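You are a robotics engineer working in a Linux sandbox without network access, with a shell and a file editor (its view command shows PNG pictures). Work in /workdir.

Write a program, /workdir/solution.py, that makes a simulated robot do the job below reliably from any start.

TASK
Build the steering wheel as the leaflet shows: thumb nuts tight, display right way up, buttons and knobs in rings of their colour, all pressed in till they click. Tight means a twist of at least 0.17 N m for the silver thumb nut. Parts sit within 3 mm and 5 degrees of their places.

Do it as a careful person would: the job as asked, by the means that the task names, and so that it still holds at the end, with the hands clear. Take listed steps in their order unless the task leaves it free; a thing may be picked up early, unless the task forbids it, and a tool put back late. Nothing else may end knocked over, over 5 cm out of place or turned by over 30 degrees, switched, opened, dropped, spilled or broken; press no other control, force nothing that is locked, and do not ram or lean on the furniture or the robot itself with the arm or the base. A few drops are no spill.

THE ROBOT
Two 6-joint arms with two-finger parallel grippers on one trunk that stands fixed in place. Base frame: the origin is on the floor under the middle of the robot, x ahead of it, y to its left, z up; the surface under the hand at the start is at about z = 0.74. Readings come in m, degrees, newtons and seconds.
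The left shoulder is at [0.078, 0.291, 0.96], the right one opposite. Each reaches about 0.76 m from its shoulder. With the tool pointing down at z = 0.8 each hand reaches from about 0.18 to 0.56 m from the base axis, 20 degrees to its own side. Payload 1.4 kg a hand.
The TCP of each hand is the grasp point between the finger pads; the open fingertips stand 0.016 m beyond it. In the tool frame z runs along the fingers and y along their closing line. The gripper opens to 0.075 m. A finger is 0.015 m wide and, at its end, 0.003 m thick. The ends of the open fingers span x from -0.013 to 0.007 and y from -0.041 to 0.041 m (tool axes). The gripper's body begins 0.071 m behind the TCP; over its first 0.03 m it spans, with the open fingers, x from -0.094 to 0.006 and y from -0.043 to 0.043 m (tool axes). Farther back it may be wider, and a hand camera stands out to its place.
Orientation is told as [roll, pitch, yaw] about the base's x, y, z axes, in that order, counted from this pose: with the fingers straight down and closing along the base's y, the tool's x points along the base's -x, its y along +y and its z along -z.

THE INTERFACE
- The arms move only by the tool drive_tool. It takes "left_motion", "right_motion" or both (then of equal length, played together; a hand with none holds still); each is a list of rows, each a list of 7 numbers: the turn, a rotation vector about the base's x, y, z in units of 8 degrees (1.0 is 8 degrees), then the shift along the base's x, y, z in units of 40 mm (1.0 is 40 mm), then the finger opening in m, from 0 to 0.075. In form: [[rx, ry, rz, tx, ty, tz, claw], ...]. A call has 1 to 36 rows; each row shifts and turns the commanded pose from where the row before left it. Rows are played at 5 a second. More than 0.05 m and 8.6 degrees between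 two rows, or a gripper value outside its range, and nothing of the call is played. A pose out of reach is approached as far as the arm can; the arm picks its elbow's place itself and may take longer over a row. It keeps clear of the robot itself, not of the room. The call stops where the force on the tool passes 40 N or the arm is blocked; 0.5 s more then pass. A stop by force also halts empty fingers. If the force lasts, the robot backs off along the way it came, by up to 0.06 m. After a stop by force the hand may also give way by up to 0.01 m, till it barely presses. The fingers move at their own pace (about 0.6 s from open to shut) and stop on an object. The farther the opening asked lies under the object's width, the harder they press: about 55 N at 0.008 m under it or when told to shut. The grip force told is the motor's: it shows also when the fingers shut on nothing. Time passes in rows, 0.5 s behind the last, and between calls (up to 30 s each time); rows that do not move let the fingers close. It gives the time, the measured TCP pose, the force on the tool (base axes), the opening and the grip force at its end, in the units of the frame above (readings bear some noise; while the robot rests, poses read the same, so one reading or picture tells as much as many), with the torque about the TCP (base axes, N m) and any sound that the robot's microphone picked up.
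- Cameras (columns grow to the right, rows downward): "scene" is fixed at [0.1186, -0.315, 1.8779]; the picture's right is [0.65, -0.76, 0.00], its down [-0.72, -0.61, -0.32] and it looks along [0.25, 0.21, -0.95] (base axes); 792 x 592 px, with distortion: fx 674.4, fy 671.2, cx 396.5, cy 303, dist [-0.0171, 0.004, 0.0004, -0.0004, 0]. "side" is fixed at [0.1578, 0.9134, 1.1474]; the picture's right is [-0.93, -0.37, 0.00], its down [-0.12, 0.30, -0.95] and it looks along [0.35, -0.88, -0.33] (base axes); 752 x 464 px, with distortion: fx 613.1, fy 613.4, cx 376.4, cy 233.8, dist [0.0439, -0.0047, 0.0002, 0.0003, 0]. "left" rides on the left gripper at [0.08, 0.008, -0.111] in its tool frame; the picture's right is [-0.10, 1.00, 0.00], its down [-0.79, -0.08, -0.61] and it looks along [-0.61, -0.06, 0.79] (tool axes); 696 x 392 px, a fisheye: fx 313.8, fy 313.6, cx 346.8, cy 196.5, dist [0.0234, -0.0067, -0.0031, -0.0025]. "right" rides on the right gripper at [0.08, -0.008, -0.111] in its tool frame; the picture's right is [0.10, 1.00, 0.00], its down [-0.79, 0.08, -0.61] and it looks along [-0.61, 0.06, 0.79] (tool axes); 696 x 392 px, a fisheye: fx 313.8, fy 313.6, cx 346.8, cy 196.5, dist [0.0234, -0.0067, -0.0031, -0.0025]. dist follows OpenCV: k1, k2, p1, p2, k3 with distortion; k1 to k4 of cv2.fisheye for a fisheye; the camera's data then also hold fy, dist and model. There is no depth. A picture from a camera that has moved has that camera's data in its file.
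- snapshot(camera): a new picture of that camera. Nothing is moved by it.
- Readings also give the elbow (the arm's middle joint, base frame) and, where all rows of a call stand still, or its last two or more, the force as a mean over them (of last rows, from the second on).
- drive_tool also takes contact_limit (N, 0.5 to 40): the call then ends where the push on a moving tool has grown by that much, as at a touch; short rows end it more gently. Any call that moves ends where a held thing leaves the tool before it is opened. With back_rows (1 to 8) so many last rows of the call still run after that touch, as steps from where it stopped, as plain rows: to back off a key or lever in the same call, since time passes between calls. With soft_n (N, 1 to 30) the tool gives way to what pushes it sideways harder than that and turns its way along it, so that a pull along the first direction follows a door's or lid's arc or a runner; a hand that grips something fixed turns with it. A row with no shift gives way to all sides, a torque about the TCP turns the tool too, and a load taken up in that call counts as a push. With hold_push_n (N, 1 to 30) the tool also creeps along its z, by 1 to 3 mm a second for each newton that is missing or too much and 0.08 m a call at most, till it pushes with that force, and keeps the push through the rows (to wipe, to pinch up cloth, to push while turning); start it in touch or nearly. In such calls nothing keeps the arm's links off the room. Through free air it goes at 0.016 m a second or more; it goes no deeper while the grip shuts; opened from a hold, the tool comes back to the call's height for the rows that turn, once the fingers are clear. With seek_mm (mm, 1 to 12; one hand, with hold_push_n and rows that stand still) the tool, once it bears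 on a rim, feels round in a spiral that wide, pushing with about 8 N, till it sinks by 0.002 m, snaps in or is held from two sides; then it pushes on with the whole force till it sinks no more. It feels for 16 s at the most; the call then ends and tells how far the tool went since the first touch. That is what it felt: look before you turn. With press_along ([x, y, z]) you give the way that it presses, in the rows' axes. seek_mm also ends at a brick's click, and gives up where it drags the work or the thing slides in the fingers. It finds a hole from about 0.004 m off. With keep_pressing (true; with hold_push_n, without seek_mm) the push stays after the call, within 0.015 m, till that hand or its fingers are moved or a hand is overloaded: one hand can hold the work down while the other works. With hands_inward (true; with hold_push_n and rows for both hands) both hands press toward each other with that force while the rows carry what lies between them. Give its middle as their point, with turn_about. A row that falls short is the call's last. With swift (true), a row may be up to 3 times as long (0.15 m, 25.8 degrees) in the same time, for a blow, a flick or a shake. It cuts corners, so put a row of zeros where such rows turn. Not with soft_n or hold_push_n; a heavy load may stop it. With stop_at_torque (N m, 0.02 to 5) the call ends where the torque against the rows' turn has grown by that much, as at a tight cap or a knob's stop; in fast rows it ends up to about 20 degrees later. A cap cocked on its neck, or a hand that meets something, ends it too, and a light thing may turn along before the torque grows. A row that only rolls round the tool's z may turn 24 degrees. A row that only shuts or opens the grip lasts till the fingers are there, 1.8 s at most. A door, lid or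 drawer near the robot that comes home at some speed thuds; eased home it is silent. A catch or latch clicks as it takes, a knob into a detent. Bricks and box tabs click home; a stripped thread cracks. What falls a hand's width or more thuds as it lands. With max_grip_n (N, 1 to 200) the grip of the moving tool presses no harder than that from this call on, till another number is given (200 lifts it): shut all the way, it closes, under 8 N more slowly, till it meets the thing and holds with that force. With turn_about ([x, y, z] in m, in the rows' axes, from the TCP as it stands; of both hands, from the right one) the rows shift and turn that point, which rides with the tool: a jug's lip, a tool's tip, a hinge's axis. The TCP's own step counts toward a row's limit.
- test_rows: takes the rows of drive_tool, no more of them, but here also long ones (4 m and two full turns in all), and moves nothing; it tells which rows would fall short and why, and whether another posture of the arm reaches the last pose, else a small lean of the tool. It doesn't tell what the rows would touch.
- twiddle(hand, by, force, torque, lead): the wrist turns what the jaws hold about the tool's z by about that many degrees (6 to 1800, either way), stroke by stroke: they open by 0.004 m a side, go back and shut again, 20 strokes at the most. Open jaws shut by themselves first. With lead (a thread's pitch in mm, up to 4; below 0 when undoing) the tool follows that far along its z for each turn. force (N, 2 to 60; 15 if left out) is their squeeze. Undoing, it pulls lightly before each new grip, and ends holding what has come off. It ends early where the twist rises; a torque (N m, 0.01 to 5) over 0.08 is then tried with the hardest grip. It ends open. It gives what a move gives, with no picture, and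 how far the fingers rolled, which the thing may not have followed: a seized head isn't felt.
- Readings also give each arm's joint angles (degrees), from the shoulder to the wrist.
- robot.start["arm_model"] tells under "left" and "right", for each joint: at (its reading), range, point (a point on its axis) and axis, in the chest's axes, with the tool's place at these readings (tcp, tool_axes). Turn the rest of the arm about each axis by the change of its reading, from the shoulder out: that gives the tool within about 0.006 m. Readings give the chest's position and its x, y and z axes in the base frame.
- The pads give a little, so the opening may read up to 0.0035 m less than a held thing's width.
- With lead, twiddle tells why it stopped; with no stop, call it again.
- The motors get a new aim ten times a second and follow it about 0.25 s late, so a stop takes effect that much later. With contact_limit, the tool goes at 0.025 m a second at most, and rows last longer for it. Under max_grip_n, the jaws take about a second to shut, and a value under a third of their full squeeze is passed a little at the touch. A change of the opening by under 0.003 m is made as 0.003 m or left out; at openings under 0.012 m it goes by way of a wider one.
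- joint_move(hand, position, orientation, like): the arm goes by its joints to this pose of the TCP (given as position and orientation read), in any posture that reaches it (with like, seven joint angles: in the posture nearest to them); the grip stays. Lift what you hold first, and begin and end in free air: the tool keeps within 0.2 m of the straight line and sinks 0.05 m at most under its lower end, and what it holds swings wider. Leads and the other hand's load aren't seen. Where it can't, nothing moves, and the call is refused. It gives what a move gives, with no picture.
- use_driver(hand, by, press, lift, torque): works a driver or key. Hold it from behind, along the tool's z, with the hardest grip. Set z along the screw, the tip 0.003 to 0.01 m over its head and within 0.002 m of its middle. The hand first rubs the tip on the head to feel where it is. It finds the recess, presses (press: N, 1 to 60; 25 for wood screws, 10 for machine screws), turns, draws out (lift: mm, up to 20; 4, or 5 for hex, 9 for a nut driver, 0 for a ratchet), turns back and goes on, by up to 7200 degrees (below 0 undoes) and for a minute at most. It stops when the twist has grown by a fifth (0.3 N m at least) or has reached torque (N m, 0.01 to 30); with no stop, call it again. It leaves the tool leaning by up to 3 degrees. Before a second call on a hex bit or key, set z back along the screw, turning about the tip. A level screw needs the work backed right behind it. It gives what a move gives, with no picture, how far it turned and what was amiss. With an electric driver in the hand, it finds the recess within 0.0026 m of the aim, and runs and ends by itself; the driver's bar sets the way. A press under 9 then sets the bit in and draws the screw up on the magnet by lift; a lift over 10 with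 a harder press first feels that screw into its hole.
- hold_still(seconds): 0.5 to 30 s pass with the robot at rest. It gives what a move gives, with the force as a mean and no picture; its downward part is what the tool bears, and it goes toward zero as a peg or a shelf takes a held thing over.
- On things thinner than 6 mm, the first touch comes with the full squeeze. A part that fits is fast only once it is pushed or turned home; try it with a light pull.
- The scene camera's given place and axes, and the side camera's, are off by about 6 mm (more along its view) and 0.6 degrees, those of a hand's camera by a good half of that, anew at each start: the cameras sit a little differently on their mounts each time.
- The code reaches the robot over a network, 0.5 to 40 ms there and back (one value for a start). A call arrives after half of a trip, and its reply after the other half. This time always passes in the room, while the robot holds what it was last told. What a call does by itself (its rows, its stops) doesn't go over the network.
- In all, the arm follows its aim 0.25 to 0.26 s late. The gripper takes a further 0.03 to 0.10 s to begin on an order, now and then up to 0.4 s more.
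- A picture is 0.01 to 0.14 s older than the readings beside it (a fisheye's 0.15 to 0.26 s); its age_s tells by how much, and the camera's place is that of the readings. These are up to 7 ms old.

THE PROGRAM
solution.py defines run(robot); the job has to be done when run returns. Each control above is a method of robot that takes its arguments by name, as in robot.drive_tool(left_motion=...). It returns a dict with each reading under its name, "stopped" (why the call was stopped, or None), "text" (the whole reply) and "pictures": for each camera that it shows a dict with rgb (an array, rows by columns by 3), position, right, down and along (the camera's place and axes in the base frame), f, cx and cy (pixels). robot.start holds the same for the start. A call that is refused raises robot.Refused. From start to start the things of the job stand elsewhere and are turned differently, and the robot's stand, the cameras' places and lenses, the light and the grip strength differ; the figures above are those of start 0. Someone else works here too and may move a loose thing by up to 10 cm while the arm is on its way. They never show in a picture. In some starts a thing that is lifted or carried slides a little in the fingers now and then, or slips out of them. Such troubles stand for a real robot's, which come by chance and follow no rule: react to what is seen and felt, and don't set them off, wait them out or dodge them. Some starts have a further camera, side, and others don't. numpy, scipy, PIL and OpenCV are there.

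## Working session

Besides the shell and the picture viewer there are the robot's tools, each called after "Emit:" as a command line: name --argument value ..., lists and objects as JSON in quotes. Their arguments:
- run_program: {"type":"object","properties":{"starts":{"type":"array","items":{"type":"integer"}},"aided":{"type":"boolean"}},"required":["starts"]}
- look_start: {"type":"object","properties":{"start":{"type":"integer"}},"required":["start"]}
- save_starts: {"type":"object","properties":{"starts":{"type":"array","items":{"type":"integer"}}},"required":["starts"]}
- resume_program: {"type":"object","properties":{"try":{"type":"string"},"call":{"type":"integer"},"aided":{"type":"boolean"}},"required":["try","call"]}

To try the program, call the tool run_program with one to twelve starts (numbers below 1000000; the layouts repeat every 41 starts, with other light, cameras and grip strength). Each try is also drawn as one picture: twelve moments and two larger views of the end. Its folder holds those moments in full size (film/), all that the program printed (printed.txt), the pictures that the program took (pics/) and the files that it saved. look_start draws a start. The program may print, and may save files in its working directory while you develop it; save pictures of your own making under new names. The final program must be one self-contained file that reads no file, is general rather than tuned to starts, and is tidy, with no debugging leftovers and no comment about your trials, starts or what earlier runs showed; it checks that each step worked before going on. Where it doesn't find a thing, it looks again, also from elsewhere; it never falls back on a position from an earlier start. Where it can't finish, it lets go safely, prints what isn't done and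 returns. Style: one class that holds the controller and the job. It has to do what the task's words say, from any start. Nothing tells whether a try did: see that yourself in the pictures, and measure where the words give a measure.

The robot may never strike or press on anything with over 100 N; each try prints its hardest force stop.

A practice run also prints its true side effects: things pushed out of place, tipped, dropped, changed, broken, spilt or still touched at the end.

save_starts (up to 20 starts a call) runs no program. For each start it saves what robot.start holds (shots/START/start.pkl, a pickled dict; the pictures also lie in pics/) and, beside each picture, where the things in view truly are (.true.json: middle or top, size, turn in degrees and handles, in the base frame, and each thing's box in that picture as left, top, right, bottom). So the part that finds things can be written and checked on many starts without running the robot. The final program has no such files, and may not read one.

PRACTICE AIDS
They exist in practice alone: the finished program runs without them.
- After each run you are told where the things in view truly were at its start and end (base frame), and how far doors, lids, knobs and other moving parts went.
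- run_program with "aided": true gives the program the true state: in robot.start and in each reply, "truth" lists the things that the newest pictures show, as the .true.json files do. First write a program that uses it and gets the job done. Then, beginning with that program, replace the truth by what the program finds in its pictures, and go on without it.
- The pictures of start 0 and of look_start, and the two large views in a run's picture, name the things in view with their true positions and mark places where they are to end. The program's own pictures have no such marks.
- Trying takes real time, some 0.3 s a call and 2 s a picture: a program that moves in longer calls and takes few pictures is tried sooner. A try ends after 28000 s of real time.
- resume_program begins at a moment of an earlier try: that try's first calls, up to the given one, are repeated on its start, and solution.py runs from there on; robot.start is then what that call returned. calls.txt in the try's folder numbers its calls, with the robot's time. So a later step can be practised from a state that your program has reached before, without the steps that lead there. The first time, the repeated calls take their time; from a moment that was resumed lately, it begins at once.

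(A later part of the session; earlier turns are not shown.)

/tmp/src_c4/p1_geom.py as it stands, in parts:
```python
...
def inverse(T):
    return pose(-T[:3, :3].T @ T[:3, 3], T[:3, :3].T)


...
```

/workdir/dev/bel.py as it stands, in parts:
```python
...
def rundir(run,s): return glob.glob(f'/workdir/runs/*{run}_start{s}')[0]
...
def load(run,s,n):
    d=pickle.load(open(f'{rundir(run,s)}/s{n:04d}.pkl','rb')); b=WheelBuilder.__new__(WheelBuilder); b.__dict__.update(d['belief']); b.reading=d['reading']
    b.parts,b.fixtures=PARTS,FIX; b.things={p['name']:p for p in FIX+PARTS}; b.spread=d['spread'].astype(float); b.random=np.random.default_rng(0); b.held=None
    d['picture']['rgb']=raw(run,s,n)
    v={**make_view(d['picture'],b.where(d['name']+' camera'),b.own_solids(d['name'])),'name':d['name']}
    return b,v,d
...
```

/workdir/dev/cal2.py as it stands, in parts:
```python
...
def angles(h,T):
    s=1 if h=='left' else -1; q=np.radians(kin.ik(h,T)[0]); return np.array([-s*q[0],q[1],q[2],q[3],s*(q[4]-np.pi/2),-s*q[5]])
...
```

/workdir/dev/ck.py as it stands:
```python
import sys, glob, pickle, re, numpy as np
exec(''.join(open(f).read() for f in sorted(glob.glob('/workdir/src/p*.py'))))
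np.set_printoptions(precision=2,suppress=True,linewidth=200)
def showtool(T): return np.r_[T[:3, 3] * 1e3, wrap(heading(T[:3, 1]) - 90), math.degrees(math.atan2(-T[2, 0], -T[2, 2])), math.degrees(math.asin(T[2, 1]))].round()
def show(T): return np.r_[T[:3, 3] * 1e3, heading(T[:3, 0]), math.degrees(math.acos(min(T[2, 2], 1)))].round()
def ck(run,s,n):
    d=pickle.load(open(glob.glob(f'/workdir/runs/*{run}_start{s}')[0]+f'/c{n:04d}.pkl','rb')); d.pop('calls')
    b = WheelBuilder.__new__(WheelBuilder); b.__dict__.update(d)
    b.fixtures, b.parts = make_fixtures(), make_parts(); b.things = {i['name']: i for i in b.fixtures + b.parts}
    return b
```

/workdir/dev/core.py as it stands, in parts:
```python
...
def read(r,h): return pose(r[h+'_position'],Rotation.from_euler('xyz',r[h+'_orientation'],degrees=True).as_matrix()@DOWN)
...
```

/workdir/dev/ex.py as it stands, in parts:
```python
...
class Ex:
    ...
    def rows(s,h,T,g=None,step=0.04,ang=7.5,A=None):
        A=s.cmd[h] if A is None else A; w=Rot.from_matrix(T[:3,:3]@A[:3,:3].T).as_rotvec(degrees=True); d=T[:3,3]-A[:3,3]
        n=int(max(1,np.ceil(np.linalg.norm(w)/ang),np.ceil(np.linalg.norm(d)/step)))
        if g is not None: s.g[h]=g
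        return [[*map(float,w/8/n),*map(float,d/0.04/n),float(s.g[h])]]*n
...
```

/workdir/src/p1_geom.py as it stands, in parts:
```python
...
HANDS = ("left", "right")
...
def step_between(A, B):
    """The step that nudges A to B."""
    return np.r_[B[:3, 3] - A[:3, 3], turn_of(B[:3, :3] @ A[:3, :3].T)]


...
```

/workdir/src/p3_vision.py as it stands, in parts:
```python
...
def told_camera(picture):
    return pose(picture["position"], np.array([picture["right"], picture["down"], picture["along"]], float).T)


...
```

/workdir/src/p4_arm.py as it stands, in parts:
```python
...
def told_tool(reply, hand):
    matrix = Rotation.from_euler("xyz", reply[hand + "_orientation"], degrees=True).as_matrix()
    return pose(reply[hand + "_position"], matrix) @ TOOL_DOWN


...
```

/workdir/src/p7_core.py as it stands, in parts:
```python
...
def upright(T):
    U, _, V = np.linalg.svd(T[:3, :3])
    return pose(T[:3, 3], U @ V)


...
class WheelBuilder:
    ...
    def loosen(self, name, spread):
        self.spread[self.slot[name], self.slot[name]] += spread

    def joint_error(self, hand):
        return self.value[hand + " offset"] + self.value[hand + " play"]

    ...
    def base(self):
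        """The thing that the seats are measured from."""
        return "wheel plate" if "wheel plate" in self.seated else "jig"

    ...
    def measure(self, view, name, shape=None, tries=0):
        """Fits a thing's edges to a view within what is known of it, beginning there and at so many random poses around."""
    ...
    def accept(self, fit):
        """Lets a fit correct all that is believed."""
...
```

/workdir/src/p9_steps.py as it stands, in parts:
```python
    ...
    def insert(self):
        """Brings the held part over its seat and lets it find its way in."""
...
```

```bash
cd /workdir && grep -E "see r (jig|tray|right fingers)" runs/*021_start81/log.txt | sed 's/  */ /g; s/\[ /[/g; s/ \]/]/g' | cut -c1-120 | head -34; cat > /tmp/t.py <<'EOF'
exec(open('/workdir/dev/ck.py').read())
d=glob.glob('/workdir/runs/*021_start81')[0]
for f in sorted(glob.glob(d+'/s0[0-2]*.pkl'))[:130:6]:
    s=pickle.load(open(f,'rb')); B=s['belief']; t=[x for x in s['truth'] if 'jig' in x['name']]
    if 'jig' in B['value']: print(f[-8:-4],show(B['value']['jig']),np.degrees(B['value']['right offset']).round(1),t and (t[0]['centre'],t[0]['yaw']))
EOF
python /tmp/t.py
```

```text
[5] see r right fingers ok 0.54/0.54 n326 [0.9 -1.9 1.9 0.2 -0.3 -0.1] sd [3.4 2.8 4. 0.3 0.3 0.3] 
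[5] see r jig ok 0.94 n262 [16.6 16.9 18.2 3.9 -3.6 -0.8] sd [23.4 24.6 25.3 2.4 3.3 2.9] 
[7] see r right fingers ok 0.63/0.63 n326 [0.1 0. 0. -0. 0.1 0.] sd [0.3 0.3 0.5 0.2 0.1 0.2] 
[7] see r jig ok 0.92 n239 [1.5 -1.9 -1. 0. -0.3 0.1] sd [4.7 4.7 5.1 0.6 0.8 0.6] 
[9] see r right fingers ok 0.63/0.63 n326 [0.1 0. -0.1 0. 0. 0.] sd [0.2 0.2 0.4 0.1 0.1 0.2] 
[9] see r jig ok 0.91 n247 [0.9 -0.9 1.5 -0.1 -0.1 -0.] sd [2.3 2.3 2.4 0.3 0.4 0.3] 
[11] see r right fingers ok 0.65/0.65 n326 [0. 0. 0. -0. 0. 0.] sd [0.2 0.2 0.3 0.1 0.1 0.2] 
[11] see r jig ok 0.93 n355 [0.5 3.9 2.6 0.5 -0.5 -0.3] sd [4.5 4.7 5.1 0.5 0.7 0.6] 
[13] see r right fingers ok 0.70/0.70 n326 [0. -0. 0. 0. 0. 0.] sd [0.2 0.2 0.3 0.1 0.1 0.2] 
[13] see r jig ok 0.93 n338 [-3.5 0.6 -2.2 0.1 0.3 -0.1] sd [4.1 4.6 4.6 0.5 0.7 0.6] 
[15] see r right fingers ok 0.70/0.70 n326 [0. -0. 0. 0. 0. 0.] sd [0.2 0.1 0.2 0.1 0.1 0.2] 
[15] see r jig ok 0.93 n327 [1.9 1.8 2.4 0.3 -0.3 0.1] sd [1.8 2.1 2. 0.3 0.3 0.3] 
[17] see r tray ok 0.97 n114 [6.5 -4.2 0.6 -0.3 -0.7 0.3] sd [4.3 4.7 4.8 0.5 0.8 0.7] 
[17] see r jig ok 0.90 n263 [-0.5 0.3 1. 0. 0. 0.2] sd [1.6 0.8 1.5 0.3 0.2 0.3] 
[19] see r jig ok 0.90 n114 [4.7 2.6 2.3 0.3 -0.8 -0.2] sd [3.4 3.4 3.6 0.4 0.6 0.5] 
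[30] see r jig ok 0.90 n243 [-1. -3.4 -0.8 -0.4 -0. 0.4] sd [4.3 4. 4.4 0.4 0.7 0.6] 
[32] see r jig ok 0.92 n125 [-0.5 3.8 0.9 0.2 -0.2 -0.1] sd [3.6 3.8 4.1 0.4 0.6 0.5] 
[34] see r jig ok 0.96 n302 [0.8 -1.5 -0.2 0.1 -0.1 -0.1] sd [3.8 3.7 4. 0.4 0.6 0.5] 
[39] see r jig ok 0.80/0.80 n259 [-10.1 -5.8 -9. -0.5 1.4 0.3] sd [4.2 3.9 4.4 0.4 0.7 0.6] 
[41] see r jig ok 0.86 n123 [7.7 4.4 3.5 0.5 -1.2 -0.2] sd [3.7 3.7 4. 0.4 0.6 0.5] 
[43] see r jig NO 0.09/0.09 n308 [3.5 -7. 2.3 -0.3 -0.3 -0.5] sd [3.7 3.6 3.9 0.4 0.6 0.5] 
[45] see r jig ok 0.85/0.85 n267 [-1.8 -1.8 -3.5 -0.1 0.6 0.1] sd [4. 4. 4.3 0.4 0.7 0.5] 
[70] see r jig ok 0.85/0.85 n255 [-0.3 -1.5 -1.2 -0.3 -0.3 0.3] sd [4.1 4. 4.3 0.4 0.7 0.5] 
[72] see r jig ok 0.91 n180 [-4.9 1. -8.2 -0.2 0.8 -0.4] sd [3.3 4.1 4.1 0.5 0.6 0.5] 
[74] see r jig ok 0.94 n294 [6.6 1.7 6.3 0.3 -1.1 0.2] sd [3.6 3.7 3.9 0.4 0.6 0.5] 
[85] see r jig NO 0.14/0.15 n236 [-6.5 6.3 4.2 0.5 0.7 0.5] sd [3.9 3.8 4.1 0.4 0.7 0.5] 
[87] see r jig ok 0.94 n244 [2.6 0.6 2.1 0.3 -0.6 -0.4] sd [3.7 4.2 4.1 0.5 0.6 0.5] 
[89] see r jig ok 0.96 n201 [1.5 0.2 2.7 0.1 -0.4 -0.] sd [3.2 3.5 3.6 0.4 0.5 0.5] 
[170] see r jig NO 0.10/0.05 n118 [-10.1 0.9 -8.1 -0.4 1.5 0.3] sd [3.9 4.3 4.3 0.4 0.6 0.5] 
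[172] see r jig ok 0.93 n153 [1.5 3.9 2.7 0.3 -0.4 0.] sd [4. 4.2 4.6 0.5 0.7 0.6] 
[174] see r jig ok 0.95 n164 [-0.4 1.2 0.2 0. 0. 0.] sd [2.1 2.1 2.5 0.3 0.4 0.3] 
[177] see r jig ok 0.94 n215 [-2.2 -1.7 -2.8 0. 0.6 -0.1] sd [4.1 4.3 4.9 0.5 0.7 0.6] 
[179] see r jig ok 0.88 n238 [-2.2 -2.2 -4.1 0.1 0.6 0.] sd [4.2 4.4 5.2 0.5 0.8 0.6] 
[183] see r jig ok 0.92 n146 [-2.6 -0.7 -0.4 -0.3 0.4 0.] sd [3.4 3.1 4.2 0.4 0.6 0.4] 
0015 [572. -45. 740. -90.   0.] [ 0.1  1.1 -0.6  4.5 -1.3 -1.5] []
0032 [571. -47. 740. -90.   0.] [ 0.2  0.9 -0.2  4.6 -1.4 -1.3] []
0045 [571. -46. 740. -90.   0.] [ 0.3  1.1 -0.9  5.  -1.5 -1.2] []
0061 [579. -63. 740. -92.   0.] [-1.6  1.3 -1.4  5.3 -1.3 -1.5] []
0074 [581. -65. 740. -92.   0.] [-1.8  1.4 -1.7  5.5 -1.4 -1.3] []
0091 [581. -65. 740. -92.   0.] [-1.8  1.7 -2.1  5.9 -1.3 -1.3] []
0111 [581. -66. 740. -92.   0.] [-2.   1.7 -2.1  5.9 -1.3 -1.4] []
0127 [582. -68. 740. -92.   0.] [-2.1  1.7 -2.2  6.  -1.3 -1.4] []
0145 [582. -68. 740. -92.   0.] [-2.2  1.6 -2.   5.9 -1.3 -1.4] []
0168 [582. -68. 740. -92.   0.] [-2.2  1.5 -1.7  5.7 -1.2 -1.3] []
0183 [582. -68. 740. -92.   0.] [-2.2  1.5 -1.8  5.8 -1.2 -1.3] []
0199 [582. -68. 740. -92.   0.] [-2.2  1.6 -1.8  5.8 -1.2 -1.3] []
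0215 [582. -68. 740. -92.   0.] [-2.2  1.6 -1.8  5.8 -1.2 -1.3] []
0232 [582. -68. 740. -92.   0.] [-2.2  1.4 -1.5  5.5 -1.2 -1.3] []
0251 [582. -68. 740. -92.   0.] [-2.2  1.4 -1.4  5.5 -1.1 -1.3] []
0269 [582. -68. 740. -92.   0.] [-2.2  1.4 -1.4  5.5 -1.2 -1.3] []
0282 [582. -67. 740. -92.   0.] [-2.2  1.7 -2.   5.8 -1.1 -1.3] []
0297 [582. -66. 740. -92.   0.] [-2.1  2.1 -2.6  6.1 -1.1 -1.2] []
```

```bash
cd /workdir && cat > /tmp/t.py <<'EOF'
import sys; sys.path.insert(0,'/workdir/dev')
from bel import *
np.set_printoptions(precision=1,suppress=True,linewidth=200)
for s,n0,n in ((81,41,43),(81,83,85),(80,32,34),(80,28,30),(81,168,170)):
    fs=sorted(int(f[-8:-4]) for f in glob.glob(rundir('021',s)+'/s[0-9]*.pkl')); n0=max(k for k in fs if k<n)
    b0,_,_=load('021',s,n0); b,v,d=load('021',s,n); h=d['name']
    a1=b.angles[h].copy(); a0=b0.angles[h]; out=[]
    for t in np.arange(0,.5,.05):
        b.angles[h]=a1+t*(a0-a1); out.append(round(b.measure(v,'jig')['merit'],2))
    print(s,n,d['picture'].get('age_s'),np.degrees(a1-a0),np.degrees(a1),out)
EOF
python /tmp/t.py; grep -E "^(3[7-9]|4[0-5]) " runs/*021_start81/calls.txt
```

```text
81 43 0.195 [  2.8 -20.   30.5  -3.    7.5 -13.2] [ 18.1  45.5 -22.9  42.    0.8   1.9] [np.float64(0.09), np.float64(0.08), np.float64(0.04), np.float64(0.1), np.float64(0.11), np.float64(0.13), np.float64(0.05), np.float64(0.1), np.float64(0.08), np.float64(0.06)]
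81 85 0.202 [ -7.7 -16.8  20.    5.   28.9 -60.9] [  4.6  59.3 -36.4  27.8  24.3 -28.7] [np.float64(0.14), np.float64(0.19), np.float64(0.18), np.float64(0.13), np.float64(0.18), np.float64(0.22), np.float64(0.3), np.float64(0.27), np.float64(0.11), np.float64(0.17)]
80 34 0.216 [ -7.6  -9.4   7.7   5.7  22.3 -28.7] [ 16.7  61.5 -50.1  48.8   0.2   2.1] [np.float64(0.06), np.float64(0.07), np.float64(0.04), np.float64(0.15), np.float64(0.11), np.float64(0.11), np.float64(0.1), np.float64(0.06), np.float64(0.12), np.float64(0.12)]
80 30 0.192 [-10.  -10.6   7.5  19.7  32.4 -39.5] [  9.3  69.7 -53.9  43.6  23.8 -29.1] [np.float64(0.21), np.float64(0.1), np.float64(0.13), np.float64(0.12), np.float64(0.17), np.float64(0.16), np.float64(0.22), np.float64(0.22), np.float64(0.24), np.float64(0.27)]
81 170 0.193 [ 30.2  41.3 -93.5  51.1  14.8 -33.2] [ 24.7  61.  -55.8  55.9   5.7  -9.6] [np.float64(0.1), np.float64(0.12), np.float64(0.05), np.float64(0.04), np.float64(0.04), np.float64(0.1), np.float64(0.04), np.float64(0.07), np.float64(0.09), np.float64(0.09)]
37 71.3 s drive_tool
38 74.9 s drive_tool
39 74.9 s snapshot
40 78.5 s drive_tool
41 78.6 s snapshot
42 81.0 s drive_tool
43 81.0 s snapshot
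44 85.1 s drive_tool
45 85.1 s snapshot
```

```bash
cd /workdir && cat > /tmp/t.py <<'EOF'
import sys; sys.path.insert(0,'/workdir/dev')
from bel import *
np.set_printoptions(precision=1,suppress=True,linewidth=200)
for s,n in ((81,39),(81,43),(81,85),(80,34),(80,30),(81,170),(81,952),(81,1000),(81,1145),(81,311)):
    b,v,d=load('021',s,n); h=d['name']; name=b.base()
    e0=b.joint_error(h).copy(); b.loosen(h+' play',np.eye(6)*math.radians(2.5)**2)
    f=b.measure(v,name,None,80); b.accept(f)
    print(s,n,name,'merit %.2f'%f['merit'],'dq',np.degrees(b.joint_error(h)-e0),'q',np.degrees(b.angles[h]), 'step',f['step']*[1e3,1e3,1e3,57,57,57], d['reading'][h+'_contact_force'],d['reading'][h+'_torque'])
EOF
python /tmp/t.py
```

```text
81 39 jig merit 0.79 dq [ 0.4  0.1 -1.8 -0.  -0.1  0.8] q [  4.5  58.3 -33.9  27.7  24.  -29.8] step [-10.1  -5.7  -9.   -0.5   1.3   0.3] [3.3, 0.4, -0.8] [-0.01, 0.0, -0.01]
81 43 jig merit 0.71 dq [-0.2  0.3 -4.6 -0.4 -0.2  0.2] q [ 18.1  45.5 -22.9  42.    0.8   1.9] step [-33.8  -7.9 -26.4  -1.4   4.5   0.5] [1.9, 1.5, 0.0] [0.0, -0.01, -0.01]
81 85 jig merit 0.57 dq [ 0.7  0.3 -3.9 -0.1 -0.4  0.8] q [  4.6  59.3 -36.4  27.8  24.3 -28.7] step [-22.   -8.2 -16.8  -0.2   3.4   0. ] [3.2, 0.2, -0.5] [-0.01, 0.01, -0.05]
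80 34 jig merit 0.56 dq [-0.1 -0.   3.7  0.   0.  -0.1] q [ 16.7  61.5 -50.1  48.8   0.2   2.1] step [21.7  7.1 21.3  1.1 -3.5  0. ] [-2.9, -0.5, -0.8] [-0.01, -0.01, -0.01]
80 30 jig merit 0.78 dq [-0.2 -0.1  2.2  0.7  0.2 -0.3] q [  9.3  69.7 -53.9  43.6  23.8 -29.1] step [15.   4.  11.   0.4 -2.6 -0.1] [-2.2, -0.4, -0.7] [-0.02, 0.03, -0.02]
81 170 jig merit 0.77 dq [-0.3  0.6  4.8 -0.5  0.  -0.1] q [ 24.7  61.  -55.8  55.9   5.7  -9.6] step [24.9 13.8 32.3  1.9 -4.5  0.2] [-2.4, -0.5, -1.6] [0.0, -0.03, -0.01]
81 952 wheel plate merit 0.89 dq [ 0.3  0.9  3.3 -0.6 -0.2  0.1] q [ 19.5  62.1 -52.6  49.3  -0.2   3. ] step [15.4  2.4 25.9  1.2 -3.3 -0.1] [-3.6, -1.3, 0.2] [0.02, -0.05, 0.0]
81 1000 wheel plate merit 0.22 dq [-0.  -1.2 -2.5 -1.8  0.3 -0.2] q [-21.7  71.4 -66.8  49.1  -2.    6.6] step [-22.3   9.2 -32.    2.    5.1  -0.3] [3.1, -0.7, 0.0] [0.03, 0.01, -0.02]
81 1145 wheel plate merit 0.40 dq [ 0.1 -0.8 -0.6 -1.3 -0.6  0.3] q [-24.   70.  -60.1  38.6  -3.4   1.7] step [ -8.2   5.2 -14.6   1.4   2.2   0.6] [-0.3, 0.2, 1.1] [-0.04, -0.03, -0.05]
81 311 wheel plate merit 0.15 dq [-0.1 -1.5  0.8 -5.2 -0.9  1.8] q [ 28.1  43.  -12.2   8.3   1.3  -0.1] step [-21.8  -9.7 -20.3  -3.2   5.    2. ] [2.9, 1.1, 0.1] [-0.01, 0.04, 0.02]
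```

```bash
cd /workdir && cat > /tmp/t.py <<'EOF'
exec(open('/workdir/dev/ck.py').read())
for st in (41,43,44,50,54,65,67,68,80,81):
    d=glob.glob('/workdir/runs/*021_start%d'%st)[0]; rows=[]
    for f in sorted(glob.glob(d+'/s[0-9]*.pkl')):
        s=pickle.load(open(f,'rb')); r=s['reading']; h=s['name']; B=s['belief']
        if h not in HANDS: continue
        T=upright(told_camera(s['picture']))@inverse(B['told_mount'][h])
        rows.append((int(f[-8:-4]),r[h+'_joint angles'][3],np.linalg.norm(step_between(told_tool(r,h),T)[:3])*1e3))
    R=np.array(rows); far=R[:,1]<60
    print(st,'near',np.percentile(R[~far,2],[50,90,99]),'far',np.percentile(R[far,2],[50,90,99]),[(int(a),round(c,2)) for a,b,c in rows if st>79 and a in (30,34,39,41,43,45,85,170,952,1000,1145,311)])
print(s['picture'].keys())
EOF
python /tmp/t.py; for s in 41 43 44 50 54 65 67 68 80 81; do echo -n "$s: "; grep -E "see . (jig|wheel plate) " runs/*021_start$s/log.txt | grep -v " n0 " | awk '{n++; if ($0 ~ / NO /) a++; if ($0 ~ /WIDE/) w++} END {print n, a, w}'; done
```

```text
41 near [0.48 1.25 1.96] far [0.42 0.78 1.13] []
43 near [0.54 1.   1.54] far [0.5  0.84 1.2 ] []
44 near [0.38 0.7  1.09] far [0.5  0.82 1.23] []
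50 near [0.47 0.87 1.11] far [0.38 0.71 1.11] []
54 near [0.54 1.06 1.2 ] far [0.62 1.08 1.48] []
65 near [0.55 0.93 1.24] far [0.54 1.19 1.39] []
67 near [0.47 0.89 1.21] far [0.33 0.61 0.87] []
68 near [0.48 0.85 1.23] far [0.48 0.8  1.1 ] []
80 near [0.58 0.88 0.91] far [0.54 1.03 1.66] [(30, np.float64(0.47)), (34, np.float64(0.58))]
81 near [0.39 0.66 1.43] far [0.41 0.78 1.64] [(30, np.float64(0.29)), (34, np.float64(0.13)), (39, np.float64(0.5)), (41, np.float64(0.45)), (43, np.float64(0.68)), (45, np.float64(1.74)), (85, np.float64(0.48)), (170, np.float64(0.79)), (311, np.float64(0.32)), (952, np.float64(0.51)), (1000, np.float64(0.64)), (1145, np.float64(0.56))]
dict_keys(['position', 'right', 'down', 'along', 'f', 'cx', 'cy', 'fy', 'dist', 'model', 'age_s'])
41: 191 6 2
43: 260 8 
44: 239 19 4
50: 127 5 
54: 53  
65: 37  
67: 191 10 
68: 148 7 1
80: 30 1 1
81: 233 32 11
```

```bash
cd /workdir && wc -l src/*.py && cat src/p1_geom.py src/p4_arm.py
```

```text
    77 src/p1_geom.py
    87 src/p2_prims.py
   178 src/p3_vision.py
   147 src/p4_arm.py
   363 src/p5_parts.py
   139 src/p6_find.py
   353 src/p7_core.py
   258 src/p8_job.py
   376 src/p9_steps.py
  1978 total
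"""Builds the steering wheel of the leaflet with two soft arms and their hand cameras."""
import itertools
import math

import cv2
import numpy as np
from numpy.linalg import inv as inverse
from scipy.spatial import ConvexHull
from scipy.spatial.transform import Rotation

MM = 0.001
UP = np.array([0.0, 0.0, 1.0])
HANDS = ("left", "right")


# ---------------------------------------------------------------- poses

def turn(vector):
    """The rotation matrix of a rotation vector in radians."""
    return cv2.Rodrigues(np.asarray(vector, float).reshape(3, 1))[0]


def turn_of(matrix):
    return Rotation.from_matrix(matrix[:3, :3]).as_rotvec()


def pose(position=(0, 0, 0), matrix=None):
    """A pose, or one for each of many positions."""
    result = np.tile(np.eye(4), np.shape(position)[:-1] + (1, 1))
    result[..., :3, 3] = position
    if matrix is not None:
        result[..., :3, :3] = matrix
    return result


def shift(x=0.0, y=0.0, z=0.0):
    return pose(np.stack(np.broadcast_arrays(x, y, z), -1))


def spin(axis, degrees):
    """A pose that only turns, about the axis "x", "y" or "z"; or one for each of many angles."""
    (i, j), angles = {"x": (1, 2), "y": (2, 0), "z": (0, 1)}[axis], np.radians(degrees)
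    T = np.tile(np.eye(4), angles.shape + (1, 1))
    T[..., i, i], T[..., i, j], T[..., j, i], T[..., j, j] = np.cos(angles), -np.sin(angles), np.sin(angles), np.cos(angles)
    return T


def carry(T, points):
    """Where a pose puts these points; or where each of many poses puts them all."""
    return np.asarray(points, float) @ T[..., :3, :3].swapaxes(-1, -2) + (T[:, None, :3, 3] if T.ndim > 2 else T[:3, 3])


def nudge(T, step):
    """The pose T shifted by step[:3] and turned about its own origin by step[3:]."""
    return pose(T[:3, 3] + step[:3], turn(step[3:]) @ T[:3, :3])


def step_between(A, B):
    """The step that nudges A to B."""
    return np.r_[B[:3, 3] - A[:3, 3], turn_of(B[:3, :3] @ A[:3, :3].T)]


def heading(vector):
    return math.degrees(math.atan2(vector[1], vector[0]))


def wrap(degrees, period=360.0):
    return (degrees + period / 2) % period - period / 2


def combinations(*ranges):
    """All combinations of these values, as one array for each range."""
    return np.array(list(itertools.product(*ranges)), float).T


def unit(v):
    return v / (np.linalg.norm(v, axis=-1, keepdims=True) + 1e-12)


# ---------------------------------------------------------------- the arms

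TOOL_DOWN = np.diag([-1.0, 1.0, -1.0, 1.0])
UPPER_ARM, FOREARM, FOREARM_BEND = 0.264, math.hypot(0.245, 0.06), math.atan2(0.06, 0.245)
LINKS = ((shift(), "z"), (shift(0.02), "y"), (shift(z=UPPER_ARM), "y"), (shift(0.245, 0, 0.06), "y"), (shift(0.074), "z"), (shift(), "x"))
WRIST_TO_TOOL = pose((0.1663, 0, -0.044), [[0, 0, 1], [0, 1, 0], [-1, 0, 0]])
LOWEST_ANGLES = np.radians([-100, -80, -70, -84, -80, -114])
HIGHEST_ANGLES = np.radians([100, 110, 62, 84, 80, 114])
PAD = np.array([0.0, 0.0, 9 * MM])
FINGER_TIPS = np.array([(x, y, 17) for x in (7.5, -7) for y in (3, -3)]) * MM
WIDE_OPEN, SPARE = 0.075, 0.013


def side_of(hand):
    return 1.0 if hand == "left" else -1.0


def other(hand):
    return HANDS[hand == "left"]


def shoulder_of(hand):
    return np.array([0.06, 0.3 * side_of(hand), 0.96])


def tool_pose(position, yaw, pitch, roll=0.0):
    """A tool that points down; with a positive pitch its fingers lean away from its camera, and roll tilts their closing line."""
    return pose(position) @ spin("z", yaw) @ spin("x", roll) @ spin("y", -pitch) @ TOOL_DOWN


def arm_pose(hand, angles):
    """The tool's pose at these joint angles, and a point and the direction of each joint's axis."""
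    T, axes = pose(shoulder_of(hand)), []
    for (link, axis), angle in zip(LINKS, np.degrees(angles).T):
        T = T @ link @ spin(axis, angle)
        axes.append((T[..., :3, 3], T[..., :3, "xyz".index(axis)]))
    return T @ WRIST_TO_TOOL, axes


def arm_angles(hand, poses):
    """The joint angles for one tool pose or many; beyond its reach the arm is stretched."""
    wrist = poses @ inverse(WRIST_TO_TOOL)
    x, y, z = np.moveaxis(wrist[..., :3, 3] - shoulder_of(hand), -1, 0)
    swing = np.arctan2(y, x)
    cos, sin = np.cos(swing)[..., None], np.sin(swing)[..., None]
    out = cos * wrist[..., 0, :3] + sin * wrist[..., 1, :3]
    across = cos * wrist[..., 1, :3] - sin * wrist[..., 0, :3]
    up = wrist[..., 2, :3]
    lean, dip = np.arcsin(np.clip(across[..., 0], -1, 1)), np.arctan2(-up[..., 0], out[..., 0])
    roll = np.arctan2(-across[..., 2], across[..., 1])
    far, high = np.hypot(x, y) - 0.02 - 0.074 * np.cos(dip), z + 0.074 * np.sin(dip)
    bend = np.arccos(np.clip((far ** 2 + high ** 2 - UPPER_ARM ** 2 - FOREARM ** 2) / (2 * UPPER_ARM * FOREARM), -1, 1))
    lift = np.arctan2(far, high) - np.arctan2(FOREARM * np.sin(bend), UPPER_ARM + FOREARM * np.cos(bend))
    elbow = bend + FOREARM_BEND - math.pi / 2
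    return np.stack([swing, lift, elbow, dip - lift - elbow, lean, roll], -1)


def joint_room(angles):
    """Degrees to the nearest limit of a joint."""
    return np.degrees(np.minimum(angles - LOWEST_ANGLES, HIGHEST_ANGLES - angles).min(-1))


def told_tool(reply, hand):
    matrix = Rotation.from_euler("xyz", reply[hand + "_orientation"], degrees=True).as_matrix()
    return pose(reply[hand + "_position"], matrix) @ TOOL_DOWN


def finger_edges(opening):
    """The outlines of the fingers as their own camera sees them."""
    outline = np.array([(7, 22.1, -48), (7, 18, -38), (7, 11.2, -22), (7, 6.7, -10), (7, 4.65, 3), (7, 2.8, 13), (7, 1.2, 14.7),
                        (4.5, 0, 15.5), (-5.8, 0, 13), (-17.4, 0.1, 0), (-36.1, 1.4, -20)]) * MM + (0, opening / 2, 0)
    return [{"kind": "mark", "points": points, "contrast": (-0.7, -0.7, 0), "spacing": 0.008}
            for points in (outline, outline[::-1] * (1, -1, 1))]


def gripper_solids(opening):
    finger = np.array([(7, 0, 16), (-4, 0, 16), (7, 2.5, 16), (-4, 2.5, 16), (7, 0, -62), (7, 28, -62), (-75, 0, -62), (-75, 26, -62)])
    finger = finger + (0, opening / 2 / MM, 0)
    return [solid(finger), solid(finger * (1, -1, 1)), prism(rectangle(-94, 12, -70, 70), -90, -56)]


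def link_solids(axes):
    """The upper arm, the forearm and the wrist, from the joints' axes."""
    joints = [axes[index][0] / MM for index in (1, 2, 3, 4)]
    return [solid(np.concatenate([ball(50, 0)[::3] / MM + end for end in ends])) for ends in zip(joints, joints[1:])]


def gripper_points(opening):
    """Points on the fingers, and points on the gripper's body, its camera and the wrist."""
    half = opening / 2 / MM
    sections = ((17, -7, 3), (8, -11, 4), (0, -17, 5), (-10, -26, 7), (-22, -38, 11), (-38, -58, 18), (-55, -90, 28))
    fingers = [(x, side * (half + y), z) for z, back, thick in sections for side in (1, -1)
               for x, y in ((7.5, 0), (7.5, thick), ((7 + back) / 2, thick), (back, 0), (back, thick / 2))]
    body = [(x, y, z) for x in (-94, -40, 12) for y in (-45, -15, 15, 45) for z in (-62, -88)] + [(-94, 0, -105), (-115, 0, -165)]
    body += [(x, y, z) for x, y in circle(-44, 0, 32, 8) for z in (-115, -155, -200)]
    body += [(x, y, z) for x in (70, 103) for y in (-22, 0, 22) for z in (-104, -137)] + [(15, 0, -120), (45, 0, -120)]
    return np.array(fingers) * MM, np.array(body) * MM


def opening_for(poses, widths, spare=SPARE):
    """How far to open for these holds; less at a slant, where the lower finger needs the room."""
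    return np.minimum(widths + spare * (1 - 0.8 * abs(poses[..., 2, 1])), WIDE_OPEN)


def touching(leans):
    """These leans of the tool, shifted so that its shut fingers touch the origin from above."""
    tips = carry(leans, FINGER_TIPS)
    weights = np.exp(-tips[..., 2:] / MM)
    return pose(-(tips * weights).sum(1) / weights.sum(1)) @ leans


def box_around(points, yaw=0.0, faces=()):
    """The planes of an eight-sided column up to the top of these points, cut by further faces."""
    angles = np.radians(yaw + 45 * np.arange(8))
    normals = np.array([*np.stack([np.cos(angles), np.sin(angles), np.zeros(8)], 1), UP, *faces])
    return {"planes": np.column_stack([normals, -(points @ normals.T).max(0)]), "middle": points.mean(0),
            "size": np.linalg.norm(points - points.mean(0), axis=1).max()}


def clearance(poses, points, boxes, enough=0.05):
    """For each of many poses, how far these points that ride on it stay off the boxes."""
    gaps = np.full(len(poses), enough)
    extent = np.linalg.norm(points, axis=1).max()
    for box in boxes:
        near = np.linalg.norm(poses[:, :3, 3] - box["middle"], axis=1) < box["size"] + extent + enough
        planes = (box["planes"] @ poses[near]).astype(np.float32)
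        heights = planes[..., :3] @ points.T.astype(np.float32) + planes[..., 3:]
        gaps[near] = np.minimum(gaps[near], heights.max(1).min(1))
    return gaps


def gap_to_spikes(poses, opening, spikes):
    """For each of many tool poses, how far the fingers' roots, the gripper's body and its camera stay off these points."""
    points, roots = carry(inverse(poses), spikes)[:, :, None] / MM, opening / 2 / MM + 18
    low, high = np.array([[(-60, -roots, -62), (5, roots, -42)], [(-94, -45, -88), (12, 45, -62)], [(-74, -30, -200), (-14, 30, -88)],
                          [(-14, -10, -128), (70, 10, -112)], [(70, -22, -137), (103, 22, -104)]]).swapaxes(0, 1)
    return np.maximum(low - points, points - high).max(3).min((1, 2)) * MM


def lowest(poses, points):
    return (poses[:, 2, :3] @ points.T).min(1) + poses[:, 2, 3]


ROBOT_BOXES = [box_around(at_height(rectangle(-0.2, 0.16, -0.45, 0.45), 0.862)), box_around(at_height(circle(0, 0, 0.06), 1.6))]
ROBOT_BOXES += [box_around(at_height(circle(*shoulder_of(hand)[:2], 0.075), 1.03)) for hand in HANDS]
```

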